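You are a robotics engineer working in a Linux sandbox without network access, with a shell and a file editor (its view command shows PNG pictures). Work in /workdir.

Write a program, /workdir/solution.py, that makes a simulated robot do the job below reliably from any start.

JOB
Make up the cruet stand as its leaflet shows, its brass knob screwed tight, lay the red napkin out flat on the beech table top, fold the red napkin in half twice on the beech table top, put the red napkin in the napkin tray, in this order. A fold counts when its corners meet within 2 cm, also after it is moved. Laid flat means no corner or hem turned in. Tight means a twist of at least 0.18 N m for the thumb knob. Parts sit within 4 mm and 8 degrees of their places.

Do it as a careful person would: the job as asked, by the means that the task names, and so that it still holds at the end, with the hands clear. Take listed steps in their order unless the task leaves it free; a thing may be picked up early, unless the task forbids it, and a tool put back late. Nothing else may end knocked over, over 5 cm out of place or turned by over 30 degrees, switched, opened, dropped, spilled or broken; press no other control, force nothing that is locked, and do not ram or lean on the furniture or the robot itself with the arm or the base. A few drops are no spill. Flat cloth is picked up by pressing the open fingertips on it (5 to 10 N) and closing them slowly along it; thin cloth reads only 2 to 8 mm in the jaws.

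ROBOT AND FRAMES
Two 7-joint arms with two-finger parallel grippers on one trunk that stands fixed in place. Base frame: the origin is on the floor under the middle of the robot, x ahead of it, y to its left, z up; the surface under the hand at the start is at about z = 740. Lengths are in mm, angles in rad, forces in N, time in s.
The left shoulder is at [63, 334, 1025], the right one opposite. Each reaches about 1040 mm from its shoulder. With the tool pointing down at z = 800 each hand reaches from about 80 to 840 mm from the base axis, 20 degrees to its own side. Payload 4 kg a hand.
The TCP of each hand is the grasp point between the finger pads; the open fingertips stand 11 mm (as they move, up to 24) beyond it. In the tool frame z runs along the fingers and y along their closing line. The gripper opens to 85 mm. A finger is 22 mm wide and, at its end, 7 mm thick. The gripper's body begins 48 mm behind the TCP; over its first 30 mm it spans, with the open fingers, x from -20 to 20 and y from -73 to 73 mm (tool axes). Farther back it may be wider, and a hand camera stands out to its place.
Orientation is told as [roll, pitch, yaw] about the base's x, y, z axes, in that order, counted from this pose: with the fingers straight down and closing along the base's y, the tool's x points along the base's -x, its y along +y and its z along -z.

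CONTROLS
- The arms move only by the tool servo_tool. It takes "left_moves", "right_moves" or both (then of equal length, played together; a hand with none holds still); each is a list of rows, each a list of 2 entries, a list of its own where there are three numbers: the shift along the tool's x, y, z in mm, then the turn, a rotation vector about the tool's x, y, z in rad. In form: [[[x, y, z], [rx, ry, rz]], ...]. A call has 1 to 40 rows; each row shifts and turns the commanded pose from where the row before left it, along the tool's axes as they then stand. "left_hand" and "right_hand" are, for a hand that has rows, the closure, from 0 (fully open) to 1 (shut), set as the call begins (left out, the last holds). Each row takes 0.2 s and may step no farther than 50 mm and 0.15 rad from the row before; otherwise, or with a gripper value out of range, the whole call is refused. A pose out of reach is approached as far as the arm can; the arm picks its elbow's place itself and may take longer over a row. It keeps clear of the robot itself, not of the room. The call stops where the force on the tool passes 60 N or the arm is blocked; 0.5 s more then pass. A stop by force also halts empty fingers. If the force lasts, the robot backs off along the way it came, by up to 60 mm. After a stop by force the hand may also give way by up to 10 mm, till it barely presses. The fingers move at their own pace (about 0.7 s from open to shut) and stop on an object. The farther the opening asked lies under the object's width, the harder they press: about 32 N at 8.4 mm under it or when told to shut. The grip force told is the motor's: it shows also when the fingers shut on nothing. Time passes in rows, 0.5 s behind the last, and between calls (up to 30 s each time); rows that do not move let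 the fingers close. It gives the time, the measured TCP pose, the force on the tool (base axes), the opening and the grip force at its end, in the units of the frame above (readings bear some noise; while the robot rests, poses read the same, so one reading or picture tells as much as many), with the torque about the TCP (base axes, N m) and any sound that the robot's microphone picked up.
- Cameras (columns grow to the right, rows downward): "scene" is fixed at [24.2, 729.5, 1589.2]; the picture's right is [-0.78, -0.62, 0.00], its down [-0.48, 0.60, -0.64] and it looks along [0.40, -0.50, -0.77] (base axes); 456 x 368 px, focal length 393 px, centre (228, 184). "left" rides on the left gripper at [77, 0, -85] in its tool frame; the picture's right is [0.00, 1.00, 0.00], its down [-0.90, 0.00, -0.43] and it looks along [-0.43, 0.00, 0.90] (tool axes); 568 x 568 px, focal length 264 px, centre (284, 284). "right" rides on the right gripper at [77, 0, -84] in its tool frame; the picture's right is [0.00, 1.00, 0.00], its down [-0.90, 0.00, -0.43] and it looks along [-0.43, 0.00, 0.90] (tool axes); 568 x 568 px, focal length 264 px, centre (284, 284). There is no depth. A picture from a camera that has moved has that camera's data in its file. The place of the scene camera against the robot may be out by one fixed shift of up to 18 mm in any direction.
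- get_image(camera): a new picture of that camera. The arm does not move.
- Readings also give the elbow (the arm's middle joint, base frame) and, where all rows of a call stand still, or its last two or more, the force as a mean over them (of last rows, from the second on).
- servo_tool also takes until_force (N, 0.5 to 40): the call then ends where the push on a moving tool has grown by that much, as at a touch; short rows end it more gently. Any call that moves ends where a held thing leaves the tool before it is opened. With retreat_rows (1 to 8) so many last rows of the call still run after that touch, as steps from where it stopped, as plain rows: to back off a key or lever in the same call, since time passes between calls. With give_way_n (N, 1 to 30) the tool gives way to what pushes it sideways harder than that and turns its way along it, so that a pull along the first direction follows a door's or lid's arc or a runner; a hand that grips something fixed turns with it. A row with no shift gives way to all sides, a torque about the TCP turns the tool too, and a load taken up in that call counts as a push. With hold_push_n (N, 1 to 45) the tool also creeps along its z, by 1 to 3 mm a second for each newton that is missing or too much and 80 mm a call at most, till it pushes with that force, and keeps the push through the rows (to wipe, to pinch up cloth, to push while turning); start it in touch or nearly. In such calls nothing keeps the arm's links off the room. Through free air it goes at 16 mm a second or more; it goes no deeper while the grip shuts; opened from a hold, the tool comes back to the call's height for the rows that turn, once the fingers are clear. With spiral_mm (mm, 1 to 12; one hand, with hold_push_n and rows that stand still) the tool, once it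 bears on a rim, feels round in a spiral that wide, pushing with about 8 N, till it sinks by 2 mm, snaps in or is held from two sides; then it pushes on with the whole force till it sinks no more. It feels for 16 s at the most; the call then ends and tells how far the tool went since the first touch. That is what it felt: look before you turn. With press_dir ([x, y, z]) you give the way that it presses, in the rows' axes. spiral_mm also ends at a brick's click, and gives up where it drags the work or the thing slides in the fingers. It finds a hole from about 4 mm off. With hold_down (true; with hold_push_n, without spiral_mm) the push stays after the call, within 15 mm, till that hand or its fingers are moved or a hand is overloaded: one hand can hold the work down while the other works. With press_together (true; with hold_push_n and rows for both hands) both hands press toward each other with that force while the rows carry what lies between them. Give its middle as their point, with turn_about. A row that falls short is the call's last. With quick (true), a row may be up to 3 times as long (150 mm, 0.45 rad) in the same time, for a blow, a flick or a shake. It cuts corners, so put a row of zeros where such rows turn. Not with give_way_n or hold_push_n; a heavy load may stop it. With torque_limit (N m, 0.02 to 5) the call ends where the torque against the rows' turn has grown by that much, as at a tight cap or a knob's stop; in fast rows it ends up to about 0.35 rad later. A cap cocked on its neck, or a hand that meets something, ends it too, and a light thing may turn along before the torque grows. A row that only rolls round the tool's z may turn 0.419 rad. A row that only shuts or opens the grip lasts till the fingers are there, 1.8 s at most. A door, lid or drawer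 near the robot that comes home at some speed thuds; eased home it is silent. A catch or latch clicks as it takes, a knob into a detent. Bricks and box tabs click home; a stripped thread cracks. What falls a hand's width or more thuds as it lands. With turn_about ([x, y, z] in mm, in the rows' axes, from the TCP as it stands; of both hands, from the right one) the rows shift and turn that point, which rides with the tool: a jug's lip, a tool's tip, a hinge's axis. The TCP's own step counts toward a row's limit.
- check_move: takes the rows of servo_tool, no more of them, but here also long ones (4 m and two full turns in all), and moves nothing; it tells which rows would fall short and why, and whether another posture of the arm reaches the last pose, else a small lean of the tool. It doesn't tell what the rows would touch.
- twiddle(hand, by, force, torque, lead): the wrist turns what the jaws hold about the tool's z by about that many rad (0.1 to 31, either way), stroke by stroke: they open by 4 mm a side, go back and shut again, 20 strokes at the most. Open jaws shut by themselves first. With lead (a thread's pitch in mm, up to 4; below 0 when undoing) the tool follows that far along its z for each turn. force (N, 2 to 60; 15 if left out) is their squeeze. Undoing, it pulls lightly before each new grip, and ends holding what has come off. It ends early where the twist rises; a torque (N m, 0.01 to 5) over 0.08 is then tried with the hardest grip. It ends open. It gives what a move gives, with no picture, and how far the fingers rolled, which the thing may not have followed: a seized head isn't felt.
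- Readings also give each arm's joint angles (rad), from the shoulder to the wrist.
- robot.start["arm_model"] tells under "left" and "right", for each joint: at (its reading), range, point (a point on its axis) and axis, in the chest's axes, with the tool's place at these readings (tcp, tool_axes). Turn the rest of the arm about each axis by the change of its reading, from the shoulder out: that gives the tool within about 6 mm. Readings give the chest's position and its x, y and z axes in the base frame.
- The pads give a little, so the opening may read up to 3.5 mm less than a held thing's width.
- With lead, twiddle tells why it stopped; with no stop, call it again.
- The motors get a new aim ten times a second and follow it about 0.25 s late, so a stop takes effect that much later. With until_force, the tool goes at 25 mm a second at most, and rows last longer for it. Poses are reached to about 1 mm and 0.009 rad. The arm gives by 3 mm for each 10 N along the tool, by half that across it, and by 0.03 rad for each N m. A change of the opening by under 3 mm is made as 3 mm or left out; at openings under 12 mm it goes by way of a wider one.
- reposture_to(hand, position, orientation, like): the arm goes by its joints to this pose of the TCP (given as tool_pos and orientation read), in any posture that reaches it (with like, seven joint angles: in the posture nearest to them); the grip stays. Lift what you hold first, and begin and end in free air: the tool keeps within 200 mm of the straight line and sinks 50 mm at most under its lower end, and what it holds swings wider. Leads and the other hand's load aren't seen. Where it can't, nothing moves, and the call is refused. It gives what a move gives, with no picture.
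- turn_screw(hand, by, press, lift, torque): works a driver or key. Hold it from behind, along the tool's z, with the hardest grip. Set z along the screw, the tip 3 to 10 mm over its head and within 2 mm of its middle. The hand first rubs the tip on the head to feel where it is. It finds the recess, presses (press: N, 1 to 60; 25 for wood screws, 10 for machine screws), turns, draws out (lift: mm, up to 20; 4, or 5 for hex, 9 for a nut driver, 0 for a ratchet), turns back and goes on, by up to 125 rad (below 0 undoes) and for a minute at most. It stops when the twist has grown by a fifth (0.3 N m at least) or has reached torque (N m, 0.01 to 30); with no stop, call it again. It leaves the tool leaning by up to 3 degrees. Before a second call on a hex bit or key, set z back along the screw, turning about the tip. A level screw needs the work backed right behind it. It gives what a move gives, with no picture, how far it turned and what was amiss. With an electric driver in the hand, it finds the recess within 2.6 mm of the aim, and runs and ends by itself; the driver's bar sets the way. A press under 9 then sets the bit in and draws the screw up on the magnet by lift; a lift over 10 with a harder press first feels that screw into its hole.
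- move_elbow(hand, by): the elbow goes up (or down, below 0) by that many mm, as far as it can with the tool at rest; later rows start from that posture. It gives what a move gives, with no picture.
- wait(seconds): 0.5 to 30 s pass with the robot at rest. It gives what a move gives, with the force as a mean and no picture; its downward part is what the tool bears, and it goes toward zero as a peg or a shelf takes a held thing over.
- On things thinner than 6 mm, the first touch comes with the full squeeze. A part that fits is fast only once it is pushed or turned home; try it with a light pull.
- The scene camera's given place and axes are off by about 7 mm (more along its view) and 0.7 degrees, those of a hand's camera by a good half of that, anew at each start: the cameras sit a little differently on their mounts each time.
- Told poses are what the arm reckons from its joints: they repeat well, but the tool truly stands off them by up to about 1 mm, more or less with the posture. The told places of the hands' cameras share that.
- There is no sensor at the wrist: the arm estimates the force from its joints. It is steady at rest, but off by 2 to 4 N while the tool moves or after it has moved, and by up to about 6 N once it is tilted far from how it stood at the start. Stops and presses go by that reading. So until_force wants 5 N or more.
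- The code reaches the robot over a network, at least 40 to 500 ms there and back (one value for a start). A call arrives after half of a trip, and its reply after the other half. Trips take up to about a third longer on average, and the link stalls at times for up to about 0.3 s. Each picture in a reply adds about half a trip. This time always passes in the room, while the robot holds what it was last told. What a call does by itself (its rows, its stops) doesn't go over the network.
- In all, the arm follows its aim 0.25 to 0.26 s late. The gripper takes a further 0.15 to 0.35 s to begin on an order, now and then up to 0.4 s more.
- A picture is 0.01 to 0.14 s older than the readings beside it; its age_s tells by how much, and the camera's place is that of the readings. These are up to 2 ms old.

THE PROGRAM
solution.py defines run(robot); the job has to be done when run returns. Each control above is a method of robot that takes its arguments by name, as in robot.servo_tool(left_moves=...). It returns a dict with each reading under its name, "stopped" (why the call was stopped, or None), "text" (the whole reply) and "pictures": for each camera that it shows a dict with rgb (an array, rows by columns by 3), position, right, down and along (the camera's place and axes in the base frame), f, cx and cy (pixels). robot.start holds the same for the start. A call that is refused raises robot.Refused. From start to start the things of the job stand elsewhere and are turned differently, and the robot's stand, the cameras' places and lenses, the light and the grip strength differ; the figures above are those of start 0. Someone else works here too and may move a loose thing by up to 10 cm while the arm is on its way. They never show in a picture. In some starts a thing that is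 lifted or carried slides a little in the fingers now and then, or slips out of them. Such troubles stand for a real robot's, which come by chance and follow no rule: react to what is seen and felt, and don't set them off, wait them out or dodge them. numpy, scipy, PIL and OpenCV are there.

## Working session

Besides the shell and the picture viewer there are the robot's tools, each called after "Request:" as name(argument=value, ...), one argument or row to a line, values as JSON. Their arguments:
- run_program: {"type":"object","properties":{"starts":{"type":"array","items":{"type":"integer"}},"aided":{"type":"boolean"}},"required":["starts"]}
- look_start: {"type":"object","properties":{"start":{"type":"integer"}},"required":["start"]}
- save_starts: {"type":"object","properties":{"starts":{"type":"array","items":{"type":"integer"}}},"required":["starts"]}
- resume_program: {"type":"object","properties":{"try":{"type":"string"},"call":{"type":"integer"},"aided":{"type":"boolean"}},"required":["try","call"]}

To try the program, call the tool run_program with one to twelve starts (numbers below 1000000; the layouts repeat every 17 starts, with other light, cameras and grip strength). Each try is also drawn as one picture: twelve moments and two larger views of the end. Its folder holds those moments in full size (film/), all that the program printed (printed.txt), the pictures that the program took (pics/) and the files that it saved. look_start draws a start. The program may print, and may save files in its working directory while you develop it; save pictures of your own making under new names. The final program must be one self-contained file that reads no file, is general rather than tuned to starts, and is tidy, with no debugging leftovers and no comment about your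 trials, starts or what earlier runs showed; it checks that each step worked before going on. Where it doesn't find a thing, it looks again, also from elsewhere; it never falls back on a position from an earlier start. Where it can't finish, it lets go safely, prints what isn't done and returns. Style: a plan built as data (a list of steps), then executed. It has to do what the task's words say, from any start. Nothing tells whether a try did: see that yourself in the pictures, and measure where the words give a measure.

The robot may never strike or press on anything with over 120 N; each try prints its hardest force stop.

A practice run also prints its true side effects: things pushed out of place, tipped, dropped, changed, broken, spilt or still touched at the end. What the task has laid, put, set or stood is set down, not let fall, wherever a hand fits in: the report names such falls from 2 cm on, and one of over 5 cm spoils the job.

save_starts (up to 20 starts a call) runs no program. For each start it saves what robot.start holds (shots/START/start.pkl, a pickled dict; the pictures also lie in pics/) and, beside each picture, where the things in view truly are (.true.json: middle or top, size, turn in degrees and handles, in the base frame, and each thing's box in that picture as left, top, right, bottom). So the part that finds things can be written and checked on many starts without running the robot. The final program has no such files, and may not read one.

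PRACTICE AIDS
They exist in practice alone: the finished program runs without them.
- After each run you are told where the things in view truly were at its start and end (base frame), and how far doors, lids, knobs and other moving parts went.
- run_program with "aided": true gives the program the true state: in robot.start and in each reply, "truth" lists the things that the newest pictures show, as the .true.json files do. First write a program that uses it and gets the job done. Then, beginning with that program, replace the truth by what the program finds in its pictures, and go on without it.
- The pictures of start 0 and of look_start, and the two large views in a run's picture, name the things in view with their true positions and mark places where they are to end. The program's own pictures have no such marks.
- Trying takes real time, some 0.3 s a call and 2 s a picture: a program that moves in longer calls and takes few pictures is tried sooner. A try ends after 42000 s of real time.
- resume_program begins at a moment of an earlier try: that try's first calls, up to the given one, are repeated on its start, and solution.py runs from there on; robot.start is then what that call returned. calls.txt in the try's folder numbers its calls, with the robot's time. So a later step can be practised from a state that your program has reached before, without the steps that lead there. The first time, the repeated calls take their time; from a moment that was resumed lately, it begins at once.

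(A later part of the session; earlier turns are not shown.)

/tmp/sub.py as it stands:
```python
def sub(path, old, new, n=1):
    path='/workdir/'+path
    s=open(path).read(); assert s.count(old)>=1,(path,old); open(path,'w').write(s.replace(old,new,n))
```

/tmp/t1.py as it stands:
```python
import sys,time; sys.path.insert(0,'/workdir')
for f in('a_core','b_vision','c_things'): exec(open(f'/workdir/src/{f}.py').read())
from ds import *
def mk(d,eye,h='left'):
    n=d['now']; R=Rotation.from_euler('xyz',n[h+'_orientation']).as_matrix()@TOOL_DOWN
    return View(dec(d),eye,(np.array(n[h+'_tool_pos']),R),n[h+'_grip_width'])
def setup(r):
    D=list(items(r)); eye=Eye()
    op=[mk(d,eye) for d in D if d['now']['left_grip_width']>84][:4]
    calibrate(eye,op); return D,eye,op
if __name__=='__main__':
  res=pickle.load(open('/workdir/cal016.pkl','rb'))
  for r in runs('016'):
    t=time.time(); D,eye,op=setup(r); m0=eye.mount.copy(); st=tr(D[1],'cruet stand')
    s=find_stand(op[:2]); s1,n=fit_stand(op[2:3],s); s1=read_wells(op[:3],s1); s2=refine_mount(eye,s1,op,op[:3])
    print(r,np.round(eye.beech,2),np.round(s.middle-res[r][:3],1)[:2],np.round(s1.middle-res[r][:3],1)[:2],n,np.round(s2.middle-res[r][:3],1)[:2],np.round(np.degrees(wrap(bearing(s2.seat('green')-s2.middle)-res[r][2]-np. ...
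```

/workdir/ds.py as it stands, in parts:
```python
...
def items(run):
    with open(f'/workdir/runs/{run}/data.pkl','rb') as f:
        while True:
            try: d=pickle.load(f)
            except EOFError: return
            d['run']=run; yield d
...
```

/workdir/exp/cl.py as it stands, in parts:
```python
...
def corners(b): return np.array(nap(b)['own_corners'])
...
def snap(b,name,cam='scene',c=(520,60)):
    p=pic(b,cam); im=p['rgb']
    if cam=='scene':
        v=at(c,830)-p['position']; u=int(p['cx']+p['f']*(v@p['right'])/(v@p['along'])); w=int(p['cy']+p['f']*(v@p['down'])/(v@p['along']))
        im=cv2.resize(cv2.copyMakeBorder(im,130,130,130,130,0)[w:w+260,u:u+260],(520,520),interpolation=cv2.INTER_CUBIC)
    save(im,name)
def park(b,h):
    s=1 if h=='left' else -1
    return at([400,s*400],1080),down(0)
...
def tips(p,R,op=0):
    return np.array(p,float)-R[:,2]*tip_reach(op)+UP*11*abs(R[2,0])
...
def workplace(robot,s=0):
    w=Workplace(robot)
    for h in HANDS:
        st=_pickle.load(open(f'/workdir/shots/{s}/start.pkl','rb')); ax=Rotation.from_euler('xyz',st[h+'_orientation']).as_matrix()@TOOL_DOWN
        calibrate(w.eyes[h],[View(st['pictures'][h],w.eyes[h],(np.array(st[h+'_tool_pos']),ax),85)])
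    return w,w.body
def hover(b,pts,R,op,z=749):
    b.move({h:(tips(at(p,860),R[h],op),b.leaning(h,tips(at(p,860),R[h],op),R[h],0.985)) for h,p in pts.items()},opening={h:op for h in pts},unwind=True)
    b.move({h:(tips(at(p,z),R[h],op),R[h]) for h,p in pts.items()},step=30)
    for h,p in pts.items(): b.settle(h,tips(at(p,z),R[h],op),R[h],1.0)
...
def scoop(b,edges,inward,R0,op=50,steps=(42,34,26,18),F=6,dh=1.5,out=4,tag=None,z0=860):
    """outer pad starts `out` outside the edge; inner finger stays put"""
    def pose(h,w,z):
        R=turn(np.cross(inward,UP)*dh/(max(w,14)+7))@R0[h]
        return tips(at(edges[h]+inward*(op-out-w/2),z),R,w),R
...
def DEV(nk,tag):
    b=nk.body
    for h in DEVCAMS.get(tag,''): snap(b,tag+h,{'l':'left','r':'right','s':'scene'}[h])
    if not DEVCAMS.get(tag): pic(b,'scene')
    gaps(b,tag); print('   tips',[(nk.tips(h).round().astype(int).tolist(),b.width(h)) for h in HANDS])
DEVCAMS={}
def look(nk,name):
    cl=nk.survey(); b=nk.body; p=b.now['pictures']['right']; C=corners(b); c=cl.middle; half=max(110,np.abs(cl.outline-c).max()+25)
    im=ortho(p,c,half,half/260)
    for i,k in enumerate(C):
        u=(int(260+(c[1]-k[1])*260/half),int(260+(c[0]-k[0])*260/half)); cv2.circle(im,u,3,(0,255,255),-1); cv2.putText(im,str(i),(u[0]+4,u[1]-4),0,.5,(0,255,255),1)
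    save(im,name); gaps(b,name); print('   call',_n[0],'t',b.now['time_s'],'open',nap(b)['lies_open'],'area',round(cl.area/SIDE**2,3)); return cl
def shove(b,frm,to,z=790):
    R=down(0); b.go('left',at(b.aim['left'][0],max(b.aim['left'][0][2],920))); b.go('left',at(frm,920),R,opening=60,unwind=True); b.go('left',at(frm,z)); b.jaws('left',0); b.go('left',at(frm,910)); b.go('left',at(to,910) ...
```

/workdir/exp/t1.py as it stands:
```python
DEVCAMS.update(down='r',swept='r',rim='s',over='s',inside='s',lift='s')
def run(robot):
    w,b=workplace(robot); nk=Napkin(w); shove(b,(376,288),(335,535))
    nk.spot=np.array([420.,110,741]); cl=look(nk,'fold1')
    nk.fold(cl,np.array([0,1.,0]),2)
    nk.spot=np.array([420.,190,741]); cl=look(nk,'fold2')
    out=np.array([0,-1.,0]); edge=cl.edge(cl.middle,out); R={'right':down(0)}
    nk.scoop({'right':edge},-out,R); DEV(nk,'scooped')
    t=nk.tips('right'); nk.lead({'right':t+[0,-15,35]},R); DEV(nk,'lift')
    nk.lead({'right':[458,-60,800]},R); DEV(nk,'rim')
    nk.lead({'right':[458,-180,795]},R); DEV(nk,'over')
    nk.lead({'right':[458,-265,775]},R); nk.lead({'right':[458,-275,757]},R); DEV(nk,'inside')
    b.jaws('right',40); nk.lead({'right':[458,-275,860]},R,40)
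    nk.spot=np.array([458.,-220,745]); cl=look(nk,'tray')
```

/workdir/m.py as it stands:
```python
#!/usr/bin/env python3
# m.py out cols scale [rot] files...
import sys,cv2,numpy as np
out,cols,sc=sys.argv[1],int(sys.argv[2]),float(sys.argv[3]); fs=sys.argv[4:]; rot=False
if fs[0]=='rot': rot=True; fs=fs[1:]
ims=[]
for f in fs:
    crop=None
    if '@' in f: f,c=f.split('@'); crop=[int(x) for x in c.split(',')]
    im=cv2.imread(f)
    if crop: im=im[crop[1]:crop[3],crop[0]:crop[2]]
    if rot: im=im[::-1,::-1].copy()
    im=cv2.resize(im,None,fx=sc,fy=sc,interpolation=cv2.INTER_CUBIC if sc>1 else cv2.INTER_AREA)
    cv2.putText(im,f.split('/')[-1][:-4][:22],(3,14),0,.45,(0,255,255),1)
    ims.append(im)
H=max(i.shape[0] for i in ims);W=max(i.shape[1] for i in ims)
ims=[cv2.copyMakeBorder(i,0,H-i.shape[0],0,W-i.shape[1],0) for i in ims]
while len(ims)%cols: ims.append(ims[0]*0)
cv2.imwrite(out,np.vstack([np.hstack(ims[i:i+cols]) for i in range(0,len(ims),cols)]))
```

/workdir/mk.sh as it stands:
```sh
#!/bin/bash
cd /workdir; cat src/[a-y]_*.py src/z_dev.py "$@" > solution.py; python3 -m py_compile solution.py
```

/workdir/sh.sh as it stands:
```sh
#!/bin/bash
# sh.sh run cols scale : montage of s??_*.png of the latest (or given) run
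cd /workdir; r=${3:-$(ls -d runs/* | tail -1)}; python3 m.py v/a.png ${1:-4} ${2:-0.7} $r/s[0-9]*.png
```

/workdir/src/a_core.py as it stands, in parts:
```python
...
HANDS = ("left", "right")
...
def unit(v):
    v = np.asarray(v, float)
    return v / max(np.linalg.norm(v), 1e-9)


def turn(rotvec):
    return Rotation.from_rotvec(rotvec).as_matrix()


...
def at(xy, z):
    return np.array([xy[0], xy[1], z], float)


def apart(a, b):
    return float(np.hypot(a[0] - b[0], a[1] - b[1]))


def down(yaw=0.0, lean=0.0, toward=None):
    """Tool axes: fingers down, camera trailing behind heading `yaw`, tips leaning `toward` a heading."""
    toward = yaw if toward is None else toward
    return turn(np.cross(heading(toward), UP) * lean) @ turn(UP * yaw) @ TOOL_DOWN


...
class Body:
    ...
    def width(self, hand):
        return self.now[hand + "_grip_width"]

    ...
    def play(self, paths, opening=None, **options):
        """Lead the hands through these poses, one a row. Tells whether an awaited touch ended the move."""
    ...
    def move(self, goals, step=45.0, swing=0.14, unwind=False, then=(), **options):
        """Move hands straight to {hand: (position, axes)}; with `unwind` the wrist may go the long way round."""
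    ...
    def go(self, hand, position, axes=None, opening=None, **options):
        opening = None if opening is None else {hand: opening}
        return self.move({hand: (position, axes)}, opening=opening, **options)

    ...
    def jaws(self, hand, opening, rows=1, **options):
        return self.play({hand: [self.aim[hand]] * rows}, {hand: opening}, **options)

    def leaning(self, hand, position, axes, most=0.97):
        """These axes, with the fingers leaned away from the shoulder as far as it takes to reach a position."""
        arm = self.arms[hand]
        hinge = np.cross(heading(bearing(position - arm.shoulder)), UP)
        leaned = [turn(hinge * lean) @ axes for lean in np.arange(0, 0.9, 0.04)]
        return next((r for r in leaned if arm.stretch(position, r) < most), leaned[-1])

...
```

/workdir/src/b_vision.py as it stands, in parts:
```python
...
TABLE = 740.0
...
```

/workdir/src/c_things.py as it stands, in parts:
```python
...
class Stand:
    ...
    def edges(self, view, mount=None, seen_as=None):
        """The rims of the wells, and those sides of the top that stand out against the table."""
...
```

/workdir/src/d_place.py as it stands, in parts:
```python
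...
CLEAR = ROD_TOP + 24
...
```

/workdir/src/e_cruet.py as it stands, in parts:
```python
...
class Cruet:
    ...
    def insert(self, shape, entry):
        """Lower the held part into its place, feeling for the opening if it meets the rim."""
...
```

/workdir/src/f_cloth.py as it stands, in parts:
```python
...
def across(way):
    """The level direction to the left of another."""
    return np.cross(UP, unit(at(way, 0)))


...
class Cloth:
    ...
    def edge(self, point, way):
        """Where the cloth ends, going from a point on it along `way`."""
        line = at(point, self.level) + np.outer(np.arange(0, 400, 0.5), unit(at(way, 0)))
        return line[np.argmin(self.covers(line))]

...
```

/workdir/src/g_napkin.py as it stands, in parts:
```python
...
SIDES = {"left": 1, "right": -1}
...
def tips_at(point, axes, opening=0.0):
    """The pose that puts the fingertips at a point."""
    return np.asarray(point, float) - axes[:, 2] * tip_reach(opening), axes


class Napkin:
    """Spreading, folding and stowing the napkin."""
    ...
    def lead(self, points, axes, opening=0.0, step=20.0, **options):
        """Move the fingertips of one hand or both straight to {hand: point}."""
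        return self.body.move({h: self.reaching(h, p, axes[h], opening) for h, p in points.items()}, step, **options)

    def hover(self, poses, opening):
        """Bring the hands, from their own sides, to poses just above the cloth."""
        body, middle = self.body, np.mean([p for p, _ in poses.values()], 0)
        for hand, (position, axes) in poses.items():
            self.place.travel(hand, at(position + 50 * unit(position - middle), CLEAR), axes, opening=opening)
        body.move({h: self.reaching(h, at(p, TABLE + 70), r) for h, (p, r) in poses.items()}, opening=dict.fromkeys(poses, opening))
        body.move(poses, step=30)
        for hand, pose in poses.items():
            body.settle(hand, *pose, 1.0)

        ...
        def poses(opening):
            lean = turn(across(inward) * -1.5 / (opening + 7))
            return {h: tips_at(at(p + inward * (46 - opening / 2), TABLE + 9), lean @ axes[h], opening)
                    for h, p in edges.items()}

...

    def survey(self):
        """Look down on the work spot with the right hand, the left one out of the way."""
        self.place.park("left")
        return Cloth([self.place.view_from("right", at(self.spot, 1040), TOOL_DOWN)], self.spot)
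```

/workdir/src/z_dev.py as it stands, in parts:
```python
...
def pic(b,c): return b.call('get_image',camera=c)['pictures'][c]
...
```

Request:
resume_program(
  try="029_start0",
  call=183,
  aided=true,
)

```text
start 0: the program crashed; ended at 467 s after 14 calls; force stops 0; side effects: none; picture: runs/055_start0/film.png
truly, at the start (base frame, mm): cruet stand middle [625.0, 358.0, 803.0], turned -108.0 degrees; handle post middle [487.0, 543.0, 796.0], turned -90.0 degrees; salt shaker middle [344.0, 370.0, 778.0], turned -42.0 degrees; pepper shaker middle [376.0, 288.0, 778.0], turned 62.0 degrees; sesame oil cruet middle [481.0, 378.0, 784.0], turned -110.0 degrees; rice vinegar cruet middle [376.0, 443.0, 784.0], turned -11.0 degrees; thumb knob middle [441.0, 585.0, 751.0], turned -153.0 degrees; red napkin middle [765.0, -213.0, 770.0], its own corners [[749.0, -84.0, 759.0], [663.0, -251.0, 756.0], [801.0, -341.0, 757.0], [862.0, -172.0, 757.0]], 32% lying open; beech table top top [648.0, 100.0, 740.0], turned -90.0 degrees; napkin tray top [458.0, -220.0, 745.0], turned -90.0 degrees; napkin tray middle [458.0, -220.0, 754.0], turned -90.0 degrees; peg board middle [457.0, 543.0, 755.0], turned -90.0 degrees; leaflet middle [848.0, 332.0, 873.0], turned -89.0 degrees
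truly, at the end (base frame, mm): cruet stand middle [625.0, 358.0, 803.0], turned -108.0 degrees; handle post middle [487.0, 543.0, 796.0], turned -90.0 degrees; salt shaker middle [344.0, 370.0, 778.0], turned -42.0 degrees; pepper shaker middle [334.0, 535.0, 778.0], turned 58.0 degrees; sesame oil cruet middle [481.0, 378.0, 784.0], turned -110.0 degrees; rice vinegar cruet middle [376.0, 443.0, 784.0], turned -11.0 degrees; thumb knob middle [441.0, 585.0, 751.0], turned -153.0 degrees; red napkin middle [538.0, 87.0, 742.0], its own corners [[472.0, 254.0, 743.0], [465.0, 247.0, 753.0], [455.0, -67.0, 741.0], [465.0, -64.0, 741.0]], 52% lying open; beech table top top [648.0, 100.0, 740.0], turned -90.0 degrees; napkin tray top [458.0, -220.0, 745.0], turned -90.0 degrees; linen basket middle [764.0, -214.0, 758.0], turned -111.0 degrees; napkin tray middle [458.0, -220.0, 754.0], turned -90.0 degrees; leaflet middle [848.0, 332.0, 873.0], turned -89.0 degrees
fold1    [[472, 254, 743], [465, 247, 753], [455, -67, 741], [465, -64, 741]] gaps [14, 10, 318, 314, 321, 311]
   call 13 t 459.8 open 0.52 area 0.471
Traceback (most recent call last):
  File "solution.py", line 1763, in run
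    nk.fold(cl,np.array([0,1.,0]),2)
    ~~~~~~~^^^^^^^^^^^^^^^^^^^^^^^^^
  File "solution.py", line 1545, in fold
    self.scoop(grips, -behind, axes)
    ~~~~~~~~~~^^^^^^^^^^^^^^^^^^^^^^
  File "solution.py", line 1527, in scoop
    self.hover(poses(SCOOP_OPENINGS[0]), SCOOP_OPENINGS[0])
    ~~~~~~~~~~^^^^^^^^^^^^^^^^^^^^^^^^^^^^^^^^^^^^^^^^^^^^^
  File "solution.py", line 1507, in hover
    self.place.travel(hand, at(position + 50 * unit(position - middle), CLEAR), axes, opening=opening)
    ~~~~~~~~~~~~~~~~~^^^^^^^^^^^^^^^^^^^^^^^^^^^^^^^^^^^^^^^^^^^^^^^^^^^^^^^^^^^^^^^^^^^^^^^^^^^^^^^^^
  File "solution.py", line 889, in travel
    body.go(hand, point, body.leaning(hand, point, wanted, 0.985), unwind=crossing,
    ~~~~~~~^^^^^^^^^^^^^^^^^^^^^^^^^^^^^^^^^^^^^^^^^^^^^^^^^^^^^^^^^^^^^^^^^^^^^^^^
  File "solution.py", line 236, in go
    return self.move({hand: (position, axes)}, opening=opening, **options)
           ~~~~~~~~~^^^^^^^^^^^^^^^^^^^^^^^^^^^^^^^^^^^^^^^^^^^^^^^^^^^^^^
  File "solution.py", line 232, in move
    return self.play({h: glide(self.aim[h], g, count, spins[h]) for h, g in goals.items()}, **options)
           ~~~~~~~~~^^^^^^^^^^^^^^^^^^^^^^^^^^^^^^^^^^^^^^^^^^^^^^^^^^^^^^^^^^^^^^^^^^^^^^^^^^^^^^^^^^
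  File "solution.py", line 1691, in _play2
    try: return _play(self,*a,**k)
                ~~~~~^^^^^^^^^^^^^
  File "solution.py", line 190, in play
    raise OutOfReach(f"the {hand} hand cannot reach {np.round(aim_p)}")
<run_path>.OutOfReach: the left hand cannot reach [645. -32. 904.]
```

```bash
cd /workdir; python3 - <<'E'
import sys; sys.path.insert(0,'/tmp')
from sub import sub
sub('src/g_napkin.py','for hand, (position, axes) in poses.items():\n            self.place.travel','for hand, (position, axes) in sorted(poses.items(), reverse=True):\n            self.place.travel')
sub('exp/t1.py','; shove(b,(376,288),(335,535))','')
sub('exp/t1.py','nk.spot=np.array([420.,110,741])','nk.spot=np.array([540.,90,741])')
sub('exp/t1.py','nk.spot=np.array([420.,190,741])','nk.spot=np.array([540.,150,741])')
E
./mk.sh exp/cl.py exp/t1.py; head -12 runs/055_start0/calls.txt | cut -c1-100; tail -16 runs/055_start0/calls.txt | cut -c1-150
```

```text
1 6.1 s servo_tool
2 7.2 s servo_tool
3 8.9 s servo_tool
4 12.1 s servo_tool
5 13.4 s servo_tool
6 15.5 s servo_tool
7 16.9 s servo_tool
8 18.5 s servo_tool
9 19.6 s servo_tool
10 25.8 s servo_tool
11 26.1 s get_image
12 28.4 s servo_tool
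182 431.4 s servo_tool
183 431.7 s get_image
184 433.2 s servo_tool
185 441.9 s servo_tool
186 443.7 s servo_tool
187 445.1 s servo_tool
188 447.1 s servo_tool
189 448.5 s servo_tool
190 451.6 s servo_tool
191 453.2 s servo_tool
192 455.3 s servo_tool
193 456.7 s servo_tool
194 458.6 s servo_tool
195 459.8 s servo_tool
196 460.1 s get_image
197 466.7 s servo_tool
```

Request:
resume_program(
  try="029_start0",
  call=183,
  aided=true,
)

```text
start 0: the program crashed; ended at 480 s after 30 calls; force stops 0; side effects: none; picture: runs/056_start0/film.png
truly, at the start (base frame, mm): cruet stand middle [625.0, 358.0, 803.0], turned -108.0 degrees; handle post middle [487.0, 543.0, 796.0], turned -90.0 degrees; salt shaker middle [344.0, 370.0, 778.0], turned -42.0 degrees; pepper shaker middle [376.0, 288.0, 778.0], turned 62.0 degrees; sesame oil cruet middle [481.0, 378.0, 784.0], turned -110.0 degrees; rice vinegar cruet middle [376.0, 443.0, 784.0], turned -11.0 degrees; thumb knob middle [441.0, 585.0, 751.0], turned -153.0 degrees; red napkin middle [765.0, -213.0, 770.0], its own corners [[749.0, -84.0, 759.0], [663.0, -251.0, 756.0], [801.0, -341.0, 757.0], [862.0, -172.0, 757.0]], 32% lying open; beech table top top [648.0, 100.0, 740.0], turned -90.0 degrees; napkin tray top [458.0, -220.0, 745.0], turned -90.0 degrees; napkin tray middle [458.0, -220.0, 754.0], turned -90.0 degrees; peg board middle [457.0, 543.0, 755.0], turned -90.0 degrees; leaflet middle [848.0, 332.0, 873.0], turned -89.0 degrees
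truly, at the end (base frame, mm): cruet stand middle [625.0, 358.0, 803.0], turned -108.0 degrees; handle post middle [487.0, 543.0, 796.0], turned -90.0 degrees; salt shaker middle [344.0, 370.0, 778.0], turned -42.0 degrees; pepper shaker middle [376.0, 288.0, 778.0], turned 62.0 degrees; sesame oil cruet middle [481.0, 378.0, 784.0], turned -110.0 degrees; rice vinegar cruet middle [376.0, 443.0, 784.0], turned -11.0 degrees; thumb knob middle [441.0, 585.0, 751.0], turned -153.0 degrees; red napkin middle [543.0, 178.0, 746.0], its own corners [[476.0, 251.0, 741.0], [462.0, 245.0, 746.0], [465.0, 259.0, 757.0], [478.0, 240.0, 757.0]], 27% lying open; beech table top top [648.0, 100.0, 740.0], turned -90.0 degrees; napkin tray top [458.0, -220.0, 745.0], turned -90.0 degrees; peg board middle [457.0, 543.0, 755.0], turned -90.0 degrees; leaflet middle [848.0, 332.0, 873.0], turned -89.0 degrees
 14, 279, 270, 279, 270]
   tips [([593, -34, 742], 4.0), ([480, -33, 742], 4.0)]
down     [[476, 249, 743], [465, 242, 752], [464, 212, 758], [478, 212, 756]] gaps [15, 14, 39, 30, 41, 32]
   tips [([593, 207, 756], 2.6), ([481, 212, 755], 4.0)]
opened   [[476, 251, 742], [464, 243, 751], [464, 217, 752], [479, 217, 752]] gaps [17, 15, 35, 26, 37, 30]
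   tips [([594, 219, 753], 29.7), ([482, 224, 754], 30.0)]
swept    [[476, 251, 741], [462, 245, 746], [465, 261, 755], [478, 240, 757]] gaps [16, 24, 19, 18, 20, 20]
   tips [([597, 267, 754], 29.0), ([484, 274, 754], 30.0)]
Traceback (most recent call last):
  File "solution.py", line 1764, in run
    nk.spot=np.array([540.,150,741]); cl=look(nk,'fold2')
                                         ~~~~^^^^^^^^^^^^
  File "solution.py", line 1752, in look
    cl=nk.survey(); b=nk.body; p=b.now['pictures']['right']; C=corners(b); c=cl.middle; half=max(110,np.abs(cl.outline-c).max()+25)
  File "solution.py", line 1562, in survey
    self.place.park("left")
    ~~~~~~~~~~~~~~~^^^^^^^^
  File "solution.py", line 916, in park
    self.travel(hand, PARKED[hand], TOOL_DOWN)
    ~~~~~~~~~~~^^^^^^^^^^^^^^^^^^^^^^^^^^^^^^^
  File "solution.py", line 889, in travel
    body.go(hand, point, body.leaning(hand, point, wanted, 0.985), unwind=crossing,
    ~~~~~~~^^^^^^^^^^^^^^^^^^^^^^^^^^^^^^^^^^^^^^^^^^^^^^^^^^^^^^^^^^^^^^^^^^^^^^^^
  File "solution.py", line 236, in go
    return self.move({hand: (position, axes)}, opening=opening, **options)
           ~~~~~~~~~^^^^^^^^^^^^^^^^^^^^^^^^^^^^^^^^^^^^^^^^^^^^^^^^^^^^^^
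  File "solution.py", line 232, in move
    return self.play({h: glide(self.aim[h], g, count, spins[h]) for h, g in goals.items()}, **options)
           ~~~~~~~~~^^^^^^^^^^^^^^^^^^^^^^^^^^^^^^^^^^^^^^^^^^^^^^^^^^^^^^^^^^^^^^^^^^^^^^^^^^^^^^^^^^
  File "solution.py", line 1691, in _play2
    try: return _play(self,*a,**k)
                ~~~~~^^^^^^^^^^^^^
  File "solution.py", line 190, in play
    raise OutOfReach(f"the {hand} hand cannot reach {np.round(aim_p)}")
<run_path>.OutOfReach: the left hand cannot reach [ 400.  420. 1080.]
```

```bash
cd /workdir; ls runs/056_start0/; ./sh.sh 3 0.8; tail -4 runs/056_start0/log.txt | cut -c1-330; tail -3 runs/056_start0/calls.txt
```

```text
calls.txt
data.pkl
film
film.png
log.txt
pics
printed.txt
s01_fold1.png
s02_downr.png
s03_sweptr.png
solution.py
#27   pic right [[476.0, 251.0, 741.0], [462.0, 245.0, 746.0], [465.0, 261.0, 755.0], [478.0, 240.0, 757.0]] 0.28
#28 476.1 servo L2 [597.0, 269.1, 841.4] [0.0, 0.0, 3.09] q[1.4, 0.5, 1.0, -0.5] F[0, 1, -1] w29.7 g0.0 R2 [483.0, 270.8, 842.1] [0.1, -0.06, -0.06] q[0.5, 0.8, 1.4, 1.9] F[-2, 0, 0] w30.0 g0.0  [4s] 
#29 477.3 servo L2 [597.3, 269.2, 904.1] [0.0, -0.0, 3.09] q[1.4, 0.5, 1.2, -0.4] F[0, 1, -1] w29.7 g0.1  [1s] 
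#30 479.4 servo L23 [542.1, 314.5, 956.8] [0.01, -0.0, 2.2] q[1.5, 0.5, 1.3, 0.5] F[6, 3, 1] w29.7 g0.0  [2s] {'left hand out of reach, approached as far as the arm can': 'row 7 (row 7: the arm would meet the other arm; short by 5.0 mm and 0.052 rad)'}
211 476.1 s servo_tool
212 477.3 s servo_tool
213 479.4 s servo_tool
```

View /workdir/v/a.png

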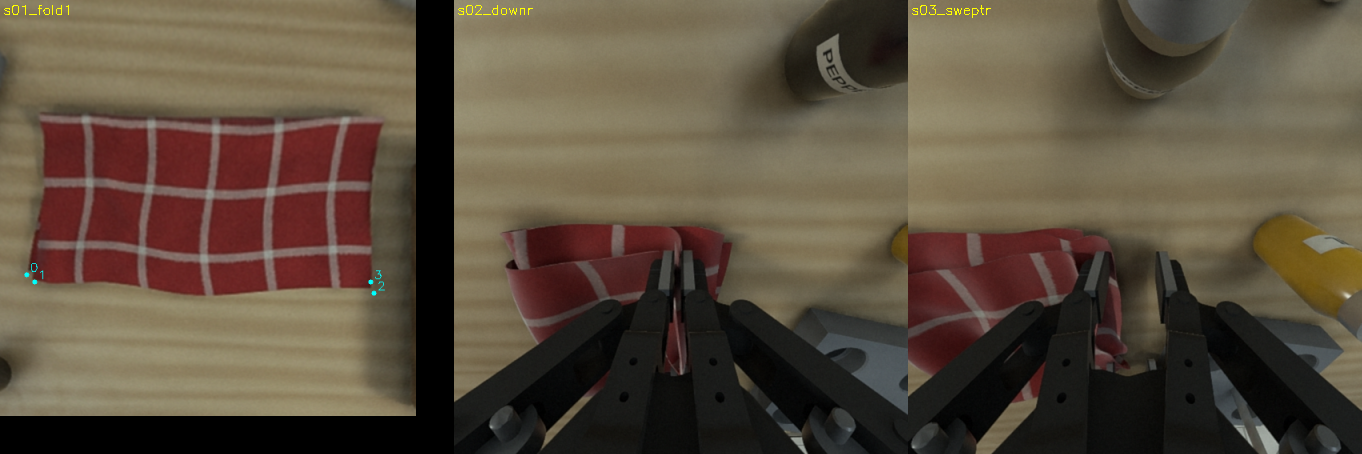

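```bash
cd /workdir; python3 - <<'E'
import sys; sys.path.insert(0,'/tmp')
from sub import sub
sub('src/g_napkin.py','''    def survey(self):''','''    def part(self):
        """Raise both hands off the cloth and draw each to its own side."""
        body = self.body
        here = {hand: body.aim[hand][0] for hand in HANDS}
        if apart(*here.values()) < 330:
            away = unit(at(here["left"] - here["right"], 0))
            for rise, spread in ((CLEAR + 20, 20 * away), (CLEAR + 60, 40 * away + [0, 110, 0])):
                goals = {h: at(here[h] + s * spread, max(here[h][2], rise)) for h, s in SIDES.items()}
                body.move({h: (p, body.leaning(h, p, body.aim[h][1], 0.985)) for h, p in goals.items()})

    def survey(self):''')
sub('src/g_napkin.py','''        self.place.park("left")
        return Cloth''','''        self.part()
        self.place.park("left")
        return Cloth''')
E
cat > exp/t1.py <<'E'
DEVCAMS.update(rim='s',over='s',inside='s',lift='s')
def run(robot):
    w,b=workplace(robot); nk=Napkin(w)
    nk.spot=np.array([540.,150,741]); cl=look(nk,'fold2')
    C=corners(b); b.go('right',at(C.mean(0)+[50,-30,0],850),down(0)); snap(b,'near','right')
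    out=np.array([0,-1.,0]); edge=cl.edge(cl.middle,out); R={'right':down(0)}
    nk.scoop({'right':edge},-out,R); DEV(nk,'scooped')
    t=nk.tips('right'); nk.lead({'right':t+[0,-15,35]},R); DEV(nk,'lift')
    nk.lead({'right':[458,-60,800]},R); DEV(nk,'rim')
    nk.lead({'right':[458,-180,795]},R); DEV(nk,'over')
    nk.lead({'right':[458,-265,775]},R); nk.lead({'right':[458,-275,757]},R); DEV(nk,'inside')
    b.jaws('right',40); nk.lead({'right':[458,-275,860]},R,40)
    nk.spot=np.array([458.,-220,745]); cl=look(nk,'tray')
E
./mk.sh exp/cl.py exp/t1.py
```

```text
(no output)
```

Request:
resume_program(
  try="056_start0",
  call=211,
  aided=true,
)

```text
start 0: the program ran to its end; ended at 527 s after 34 calls; force stops 0; side effects: none; picture: runs/057_start0/film.png
truly, at the start (base frame, mm): cruet stand middle [625.0, 358.0, 803.0], turned -108.0 degrees; handle post middle [487.0, 543.0, 796.0], turned -90.0 degrees; salt shaker middle [344.0, 370.0, 778.0], turned -42.0 degrees; pepper shaker middle [376.0, 288.0, 778.0], turned 62.0 degrees; sesame oil cruet middle [481.0, 378.0, 784.0], turned -110.0 degrees; rice vinegar cruet middle [376.0, 443.0, 784.0], turned -11.0 degrees; thumb knob middle [441.0, 585.0, 751.0], turned -153.0 degrees; red napkin middle [765.0, -213.0, 770.0], its own corners [[749.0, -84.0, 759.0], [663.0, -251.0, 756.0], [801.0, -341.0, 757.0], [862.0, -172.0, 757.0]], 32% lying open; beech table top top [648.0, 100.0, 740.0], turned -90.0 degrees; napkin tray top [458.0, -220.0, 745.0], turned -90.0 degrees; napkin tray middle [458.0, -220.0, 754.0], turned -90.0 degrees; peg board middle [457.0, 543.0, 755.0], turned -90.0 degrees; leaflet middle [848.0, 332.0, 873.0], turned -89.0 degrees
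truly, at the end (base frame, mm): cruet stand middle [625.0, 358.0, 803.0], turned -108.0 degrees; handle post middle [487.0, 543.0, 796.0], turned -90.0 degrees; salt shaker middle [344.0, 370.0, 778.0], turned -42.0 degrees; pepper shaker middle [376.0, 288.0, 778.0], turned 62.0 degrees; sesame oil cruet middle [481.0, 378.0, 784.0], turned -110.0 degrees; rice vinegar cruet middle [376.0, 443.0, 784.0], turned -11.0 degrees; thumb knob middle [441.0, 585.0, 751.0], turned -153.0 degrees; red napkin middle [464.0, -235.0, 752.0], its own corners [[410.0, -143.0, 750.0], [398.0, -157.0, 751.0], [397.0, -147.0, 761.0], [406.0, -172.0, 763.0]], 26% lying open; beech table top top [648.0, 100.0, 740.0], turned -90.0 degrees; napkin tray top [458.0, -220.0, 745.0], turned -90.0 degrees; napkin tray middle [458.0, -220.0, 754.0], turned -90.0 degrees; peg board middle [457.0, 543.0, 755.0], turned -90.0 degrees; splash collar middle [423.0, -515.0, 753.0], turned -90.0 degrees; linen basket middle [764.0, -214.0, 758.0], turned -111.0 degrees
fold2    [[476, 251, 741], [462, 245, 746], [465, 259, 757], [478, 240, 757]] gaps [16, 23, 19, 18, 21, 20]
   call 5 t 487.4 open 0.27 area 0.262
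scooped  [[482, 260, 741], [468, 254, 746], [474, 268, 758], [485, 245, 757]] gaps [16, 25, 22, 19, 20, 22]
   tips [([400, 421, 1058], 29.7), ([541, 145, 743], 3.6)]
lift     [[490, 245, 741], [476, 236, 746], [482, 251, 757], [491, 226, 757]] gaps [17, 26, 24, 19, 18, 21]
   tips [([401, 421, 1057], 29.7), ([541, 129, 774], 3.3)]
rim      [[420, 42, 742], [404, 34, 746], [411, 48, 757], [418, 27, 754]] gaps [18, 22, 19, 19, 18, 17]
   tips [([401, 421, 1057], 29.7), ([458, -61, 801], 3.3)]
over     [[405, -66, 742], [396, -74, 752], [396, -60, 749], [404, -79, 774]] gaps [15, 32, 34, 14, 12, 23]
   tips [([401, 421, 1057], 29.7), ([459, -180, 797], 3.3)]
inside   [[410, -143, 750], [398, -157, 751], [397, -147, 762], [406, -172, 763]] gaps [18, 26, 32, 14, 18, 20]
   tips [([401, 421, 1057], 29.7), ([458, -276, 759], 3.3)]
tray     [[410, -143, 750], [398, -157, 751], [397, -147, 761], [406, -172, 763]] gaps [18, 26, 32, 14, 17, 20]
   call 34 t 526.1 open 0.26 area 0.251
```

```bash
cd /workdir; ./sh.sh 4 0.7
```

```text
(no output)
```

View /workdir/v/a.png

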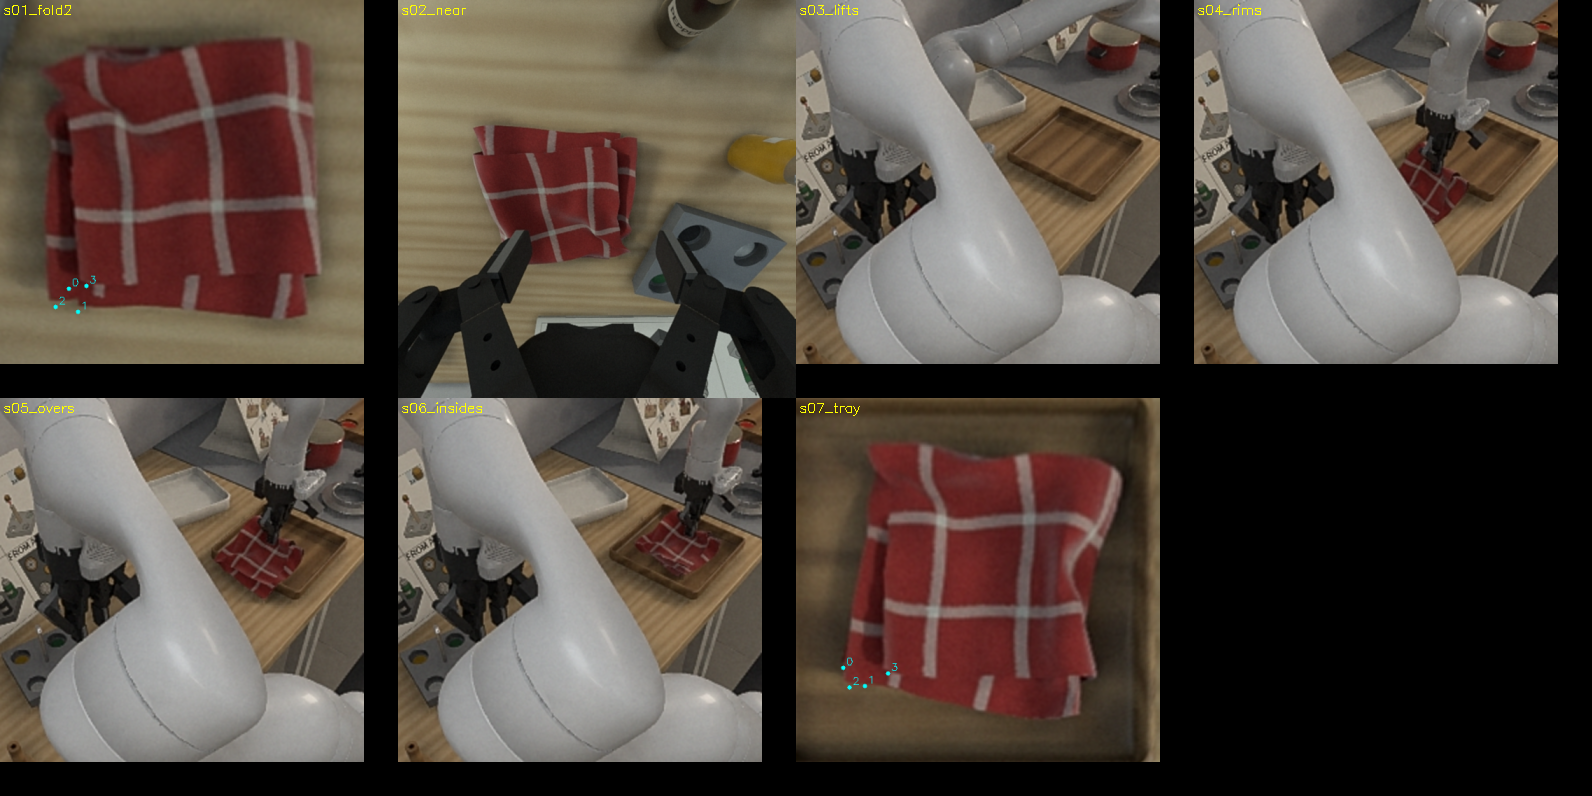

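```bash
cd /workdir; cat >> exp/cl.py <<'E'
def rel(b,n,shot=True):
    if shot: pic(b,'scene')
    C=corners(b); o=np.argsort(C[:,2]) if not hasattr(rel,'o') else rel.o; rel.o=o
    print(f'{n:8s}',C[0].astype(int).tolist(),(C[1:]-C[0]).astype(int).tolist(),'spread',int(max(np.linalg.norm(p-q) for p in C for q in C)))
def DEV(nk,tag):
    b=nk.body
    for h in DEVCAMS.get(tag,''): snap(b,tag+h,{'l':'left','r':'right','s':'scene'}[h],*([(458,-200)] if h=='s' else []))
    rel(b,tag,not DEVCAMS.get(tag))
E
cat > exp/t2.py <<'E'
DEVCAMS.update(hang='s',touch='s',half='s',inside='s',scooped='r')
def run(robot):
    w,b=workplace(robot); nk=Napkin(w); rel(b,'start')
    nk.spot=np.array([540.,150,741]); cl=nk.survey()
    out=np.array([0,-1.,0]); edge=cl.edge(cl.middle,out); R={'right':down(0)}
    nk.scoop({'right':edge},-out,R); DEV(nk,'scooped'); print(edge,nk.tips('right'),b.width('right'))
    t=nk.tips('right')
    for dy,z in ((0,780),(15,830),(55,875),(100,900),(100,925)): nk.lead({'right':at(t+[0,dy,0],z)},R)
    DEV(nk,'lifted')
    nk.lead({'right':[458,-140,925]},R,step=25); DEV(nk,'hang')
    nk.lead({'right':[458,-160,880]},R,step=12); DEV(nk,'touch')
    nk.lead({'right':[458,-215,835]},R,step=12); DEV(nk,'half')
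    nk.lead({'right':[458,-255,790]},R,step=12); nk.lead({'right':[458,-272,757]},R,step=12); DEV(nk,'inside')
    b.jaws('right',40); nk.lead({'right':[458,-275,860]},R,40)
    nk.spot=np.array([458.,-220,745]); cl=look(nk,'tray'); rel(b,'end')
E
./mk.sh exp/cl.py exp/t2.py
```

```text
(no output)
```

Request:
resume_program(
  try="056_start0",
  call=211,
  aided=true,
)

```text
start 0: the program ran to its end; ended at 534 s after 39 calls; force stops 0; side effects: none; picture: runs/058_start0/film.png
truly, at the start (base frame, mm): cruet stand middle [625.0, 358.0, 803.0], turned -108.0 degrees; handle post middle [487.0, 543.0, 796.0], turned -90.0 degrees; salt shaker middle [344.0, 370.0, 778.0], turned -42.0 degrees; pepper shaker middle [376.0, 288.0, 778.0], turned 62.0 degrees; sesame oil cruet middle [481.0, 378.0, 784.0], turned -110.0 degrees; rice vinegar cruet middle [376.0, 443.0, 784.0], turned -11.0 degrees; thumb knob middle [441.0, 585.0, 751.0], turned -153.0 degrees; red napkin middle [765.0, -213.0, 770.0], its own corners [[749.0, -84.0, 759.0], [663.0, -251.0, 756.0], [801.0, -341.0, 757.0], [862.0, -172.0, 757.0]], 32% lying open; beech table top top [648.0, 100.0, 740.0], turned -90.0 degrees; napkin tray top [458.0, -220.0, 745.0], turned -90.0 degrees; napkin tray middle [458.0, -220.0, 754.0], turned -90.0 degrees; peg board middle [457.0, 543.0, 755.0], turned -90.0 degrees; leaflet middle [848.0, 332.0, 873.0], turned -89.0 degrees
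truly, at the end (base frame, mm): cruet stand middle [625.0, 358.0, 803.0], turned -108.0 degrees; handle post middle [487.0, 543.0, 796.0], turned -90.0 degrees; sesame oil cruet middle [481.0, 378.0, 784.0], turned -110.0 degrees; thumb knob middle [441.0, 585.0, 751.0], turned -153.0 degrees; red napkin middle [456.0, -227.0, 755.0], its own corners [[370.0, -176.0, 749.0], [380.0, -154.0, 755.0], [389.0, -142.0, 758.0], [396.0, -171.0, 761.0]], 24% lying open; beech table top top [648.0, 100.0, 740.0], turned -90.0 degrees; napkin tray top [458.0, -220.0, 745.0], turned -90.0 degrees; napkin tray middle [458.0, -220.0, 754.0], turned -90.0 degrees; peg board middle [457.0, 543.0, 755.0], turned -90.0 degrees; splash collar middle [423.0, -515.0, 753.0], turned -90.0 degrees; linen basket middle [764.0, -214.0, 758.0], turned -111.0 degrees
start    [476, 251, 741] [[-14, -6, 5], [-11, 8, 16], [2, -11, 16]] spread 23
scooped  [479, 266, 741] [[-15, -6, 5], [-13, 4, 17], [-1, -28, 18]] spread 34
[541.80017439 106.31295019 741.        ] [541.69434779 143.91304455 742.77769724] 3.6
lifted   [482, 239, 761] [[4, 10, 6], [12, 38, 32], [11, 51, 81]] spread 96
hang     [376, -168, 773] [[6, 36, 0], [16, 50, 25], [23, 74, 73]] spread 106
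touch    [381, -197, 749] [[1, 47, -3], [10, 58, 3], [18, 82, 51]] spread 98
half     [371, -178, 749] [[11, 22, 6], [21, 37, 6], [27, 14, 10]] spread 42
inside   [371, -177, 749] [[11, 22, 6], [20, 33, 9], [28, 0, 11]] spread 39
tray     [[370, -176, 749], [380, -154, 755], [389, -142, 758], [396, -171, 761]] gaps [24, 29, 29, 15, 39, 24]
   call 38 t 533.0 open 0.24 area 0.237
end      [370, -176, 749] [[10, 22, 6], [19, 34, 9], [26, 5, 12]] spread 39
```

```bash
cd /workdir; ./sh.sh 3 0.7
```

```text
(no output)
```

View /workdir/v/a.png

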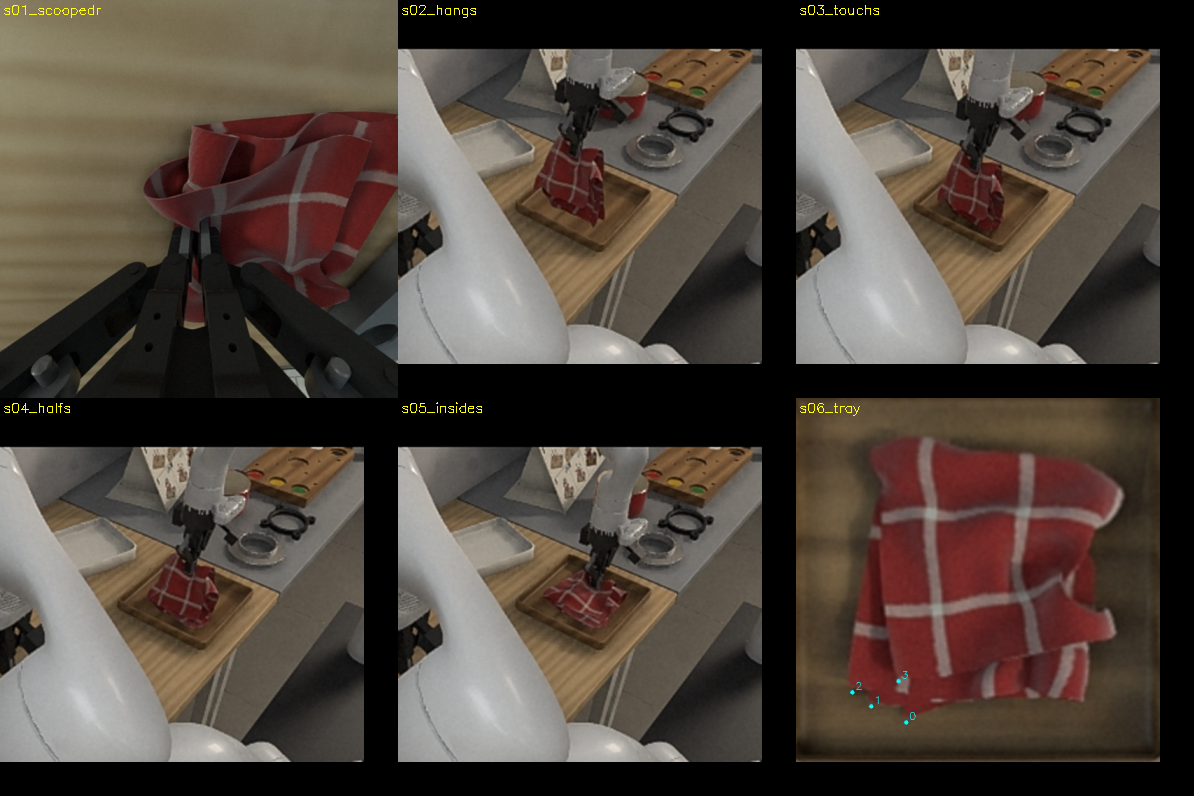

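```bash
cd /workdir
cat >> exp/cl.py <<'E'
def scoop2(nk,edges,inward,axes,ops,F=6,dh=1.5,out=4,rise=0,each=None):
    b=nk.body
    def poses(w):
        k=(ops[0]-w)/(ops[0]-ops[-1]); d=dh-rise*min(1,k*2.5)
        lean=turn(across(inward)*-d/(w+7))
        return {h:tips_at(at(p+inward*(ops[0]-out-w/2),TABLE+9+8),lean@axes[h],w) for h,p in edges.items()}
    def press(P,rows,w=None):
        b.play({h:[(at(p,b.aim[h][0][2]),r)]*rows for h,(p,r) in P.items()},None if w is None else dict.fromkeys(P,w),hold_push_n=F)
        b.aim.update({h:b.pose(h) for h in P})
    nk.hover(poses(ops[0]),ops[0]); press(poses(ops[0]),9)
    if each: DEV(nk,f'w{ops[0]}')
    for w in ops[1:]:
        press(poses(w),2,w)
        if each: DEV(nk,f'w{w}')
    press(poses(ops[-1]),3,0)
E
cat > exp/t3.py <<'E'
DEVCAMS.update(scooped='r',w72='r',w54='r',w36='r',inside='r',back24='r')
def run(robot):
    w,b=workplace(robot); nk=Napkin(w); rel(b,'start')
    nk.spot=np.array([540.,150,741]); cl=nk.survey()
    out=np.array([0,-1.,0]); edge=cl.edge(cl.middle,out); R={'right':down(0)}
    scoop2(nk,{'right':edge},-out,R,(72,63,54,45,36,27,18),F=8,dh=3,out=7,each=1); DEV(nk,'scooped'); print(edge,nk.tips('right'),b.width('right'))
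    t=nk.tips('right'); nk.lead({'right':t+[0,-25,30]},R); DEV(nk,'lift')
    nk.lead({'right':[458,-60,800]},R); DEV(nk,'rim')
    nk.lead({'right':[458,-170,805]},R); DEV(nk,'over')
    nk.lead({'right':[458,-260,790]},R); nk.lead({'right':[458,-275,757]},R); DEV(nk,'inside')
    for k in (8,16,24): nk.lead({'right':[458,-275+k,755]},R); DEV(nk,f'back{k}')
    b.jaws('right',40); DEV(nk,'open'); nk.lead({'right':[458,-251,860]},R,40)
    nk.spot=np.array([458.,-220,745]); cl=look(nk,'tray'); rel(b,'end')
E
./mk.sh exp/cl.py exp/t3.py
```

```text
(no output)
```

Request:
resume_program(
  try="056_start0",
  call=211,
  aided=true,
)

```text
start 0: the program ran to its end; ended at 535 s after 50 calls; force stops 0; side effects: none; picture: runs/059_start0/film.png
truly, at the start (base frame, mm): cruet stand middle [625.0, 358.0, 803.0], turned -108.0 degrees; handle post middle [487.0, 543.0, 796.0], turned -90.0 degrees; salt shaker middle [344.0, 370.0, 778.0], turned -42.0 degrees; pepper shaker middle [376.0, 288.0, 778.0], turned 62.0 degrees; sesame oil cruet middle [481.0, 378.0, 784.0], turned -110.0 degrees; rice vinegar cruet middle [376.0, 443.0, 784.0], turned -11.0 degrees; thumb knob middle [441.0, 585.0, 751.0], turned -153.0 degrees; red napkin middle [765.0, -213.0, 770.0], its own corners [[749.0, -84.0, 759.0], [663.0, -251.0, 756.0], [801.0, -341.0, 757.0], [862.0, -172.0, 757.0]], 32% lying open; beech table top top [648.0, 100.0, 740.0], turned -90.0 degrees; napkin tray top [458.0, -220.0, 745.0], turned -90.0 degrees; napkin tray middle [458.0, -220.0, 754.0], turned -90.0 degrees; peg board middle [457.0, 543.0, 755.0], turned -90.0 degrees; leaflet middle [848.0, 332.0, 873.0], turned -89.0 degrees
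truly, at the end (base frame, mm): cruet stand middle [625.0, 358.0, 803.0], turned -108.0 degrees; handle post middle [487.0, 543.0, 796.0], turned -90.0 degrees; sesame oil cruet middle [481.0, 378.0, 784.0], turned -110.0 degrees; thumb knob middle [441.0, 585.0, 751.0], turned -153.0 degrees; red napkin middle [457.0, -229.0, 755.0], its own corners [[385.0, -167.0, 746.0], [371.0, -173.0, 751.0], [375.0, -155.0, 758.0], [388.0, -182.0, 763.0]], 23% lying open; beech table top top [648.0, 100.0, 740.0], turned -90.0 degrees; napkin tray top [458.0, -220.0, 745.0], turned -90.0 degrees; napkin tray middle [458.0, -220.0, 754.0], turned -90.0 degrees; peg board middle [457.0, 543.0, 755.0], turned -90.0 degrees; splash collar middle [423.0, -515.0, 753.0], turned -90.0 degrees; linen basket middle [764.0, -214.0, 758.0], turned -111.0 degrees
start    [476, 251, 741] [[-14, -6, 5], [-11, 8, 16], [2, -11, 16]] spread 23
w72      [476, 251, 741] [[-14, -6, 5], [-11, 8, 16], [2, -11, 16]] spread 23
w63      [476, 250, 741] [[-14, -6, 5], [-11, 9, 16], [2, -11, 16]] spread 23
w54      [476, 250, 741] [[-14, -6, 5], [-11, 8, 16], [2, -11, 16]] spread 23
w45      [476, 250, 741] [[-14, -6, 5], [-10, 8, 16], [2, -11, 16]] spread 22
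w36      [477, 250, 741] [[-15, -6, 5], [-11, 8, 16], [1, -11, 16]] spread 22
w27      [476, 250, 741] [[-15, -6, 5], [-11, 9, 16], [1, -10, 16]] spread 22
w18      [475, 251, 741] [[-14, -6, 5], [-11, 9, 16], [1, -10, 16]] spread 22
scooped  [474, 250, 741] [[-14, -7, 6], [-9, 10, 14], [3, -16, 17]] spread 28
[542.37740548 106.04599653 741.        ] [541.94958787 162.55732269 742.9726398 ] 8.9
lift     [470, 211, 741] [[-14, -7, 5], [-9, 10, 13], [3, -16, 17]] spread 28
rim      [384, -12, 741] [[-14, -6, 5], [-10, 14, 6], [3, -3, 8]] spread 21
over     [382, -125, 746] [[-14, -7, 2], [-12, 6, 14], [2, -5, 5]] spread 19
inside   [383, -197, 746] [[-14, -6, 5], [-11, 13, 12], [3, -13, 17]] spread 29
back8    [384, -187, 746] [[-13, -6, 6], [-9, 13, 13], [4, -13, 17]] spread 29
back16   [384, -178, 746] [[-13, -6, 5], [-9, 13, 12], [4, -14, 17]] spread 30
back24   [385, -171, 746] [[-14, -5, 5], [-10, 13, 12], [3, -13, 17]] spread 29
open     [385, -167, 746] [[-14, -6, 5], [-10, 12, 12], [3, -15, 17]] spread 30
tray     [[385, -167, 746], [371, -173, 751], [375, -155, 758], [388, -182, 763]] gaps [16, 30, 22, 19, 19, 22]
   call 49 t 533.7 open 0.23 area 0.223
end      [385, -167, 746] [[-14, -6, 5], [-10, 12, 12], [3, -15, 17]] spread 30
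```

```bash
cd /workdir; ./sh.sh 4 0.65
```

```text
(no output)
```

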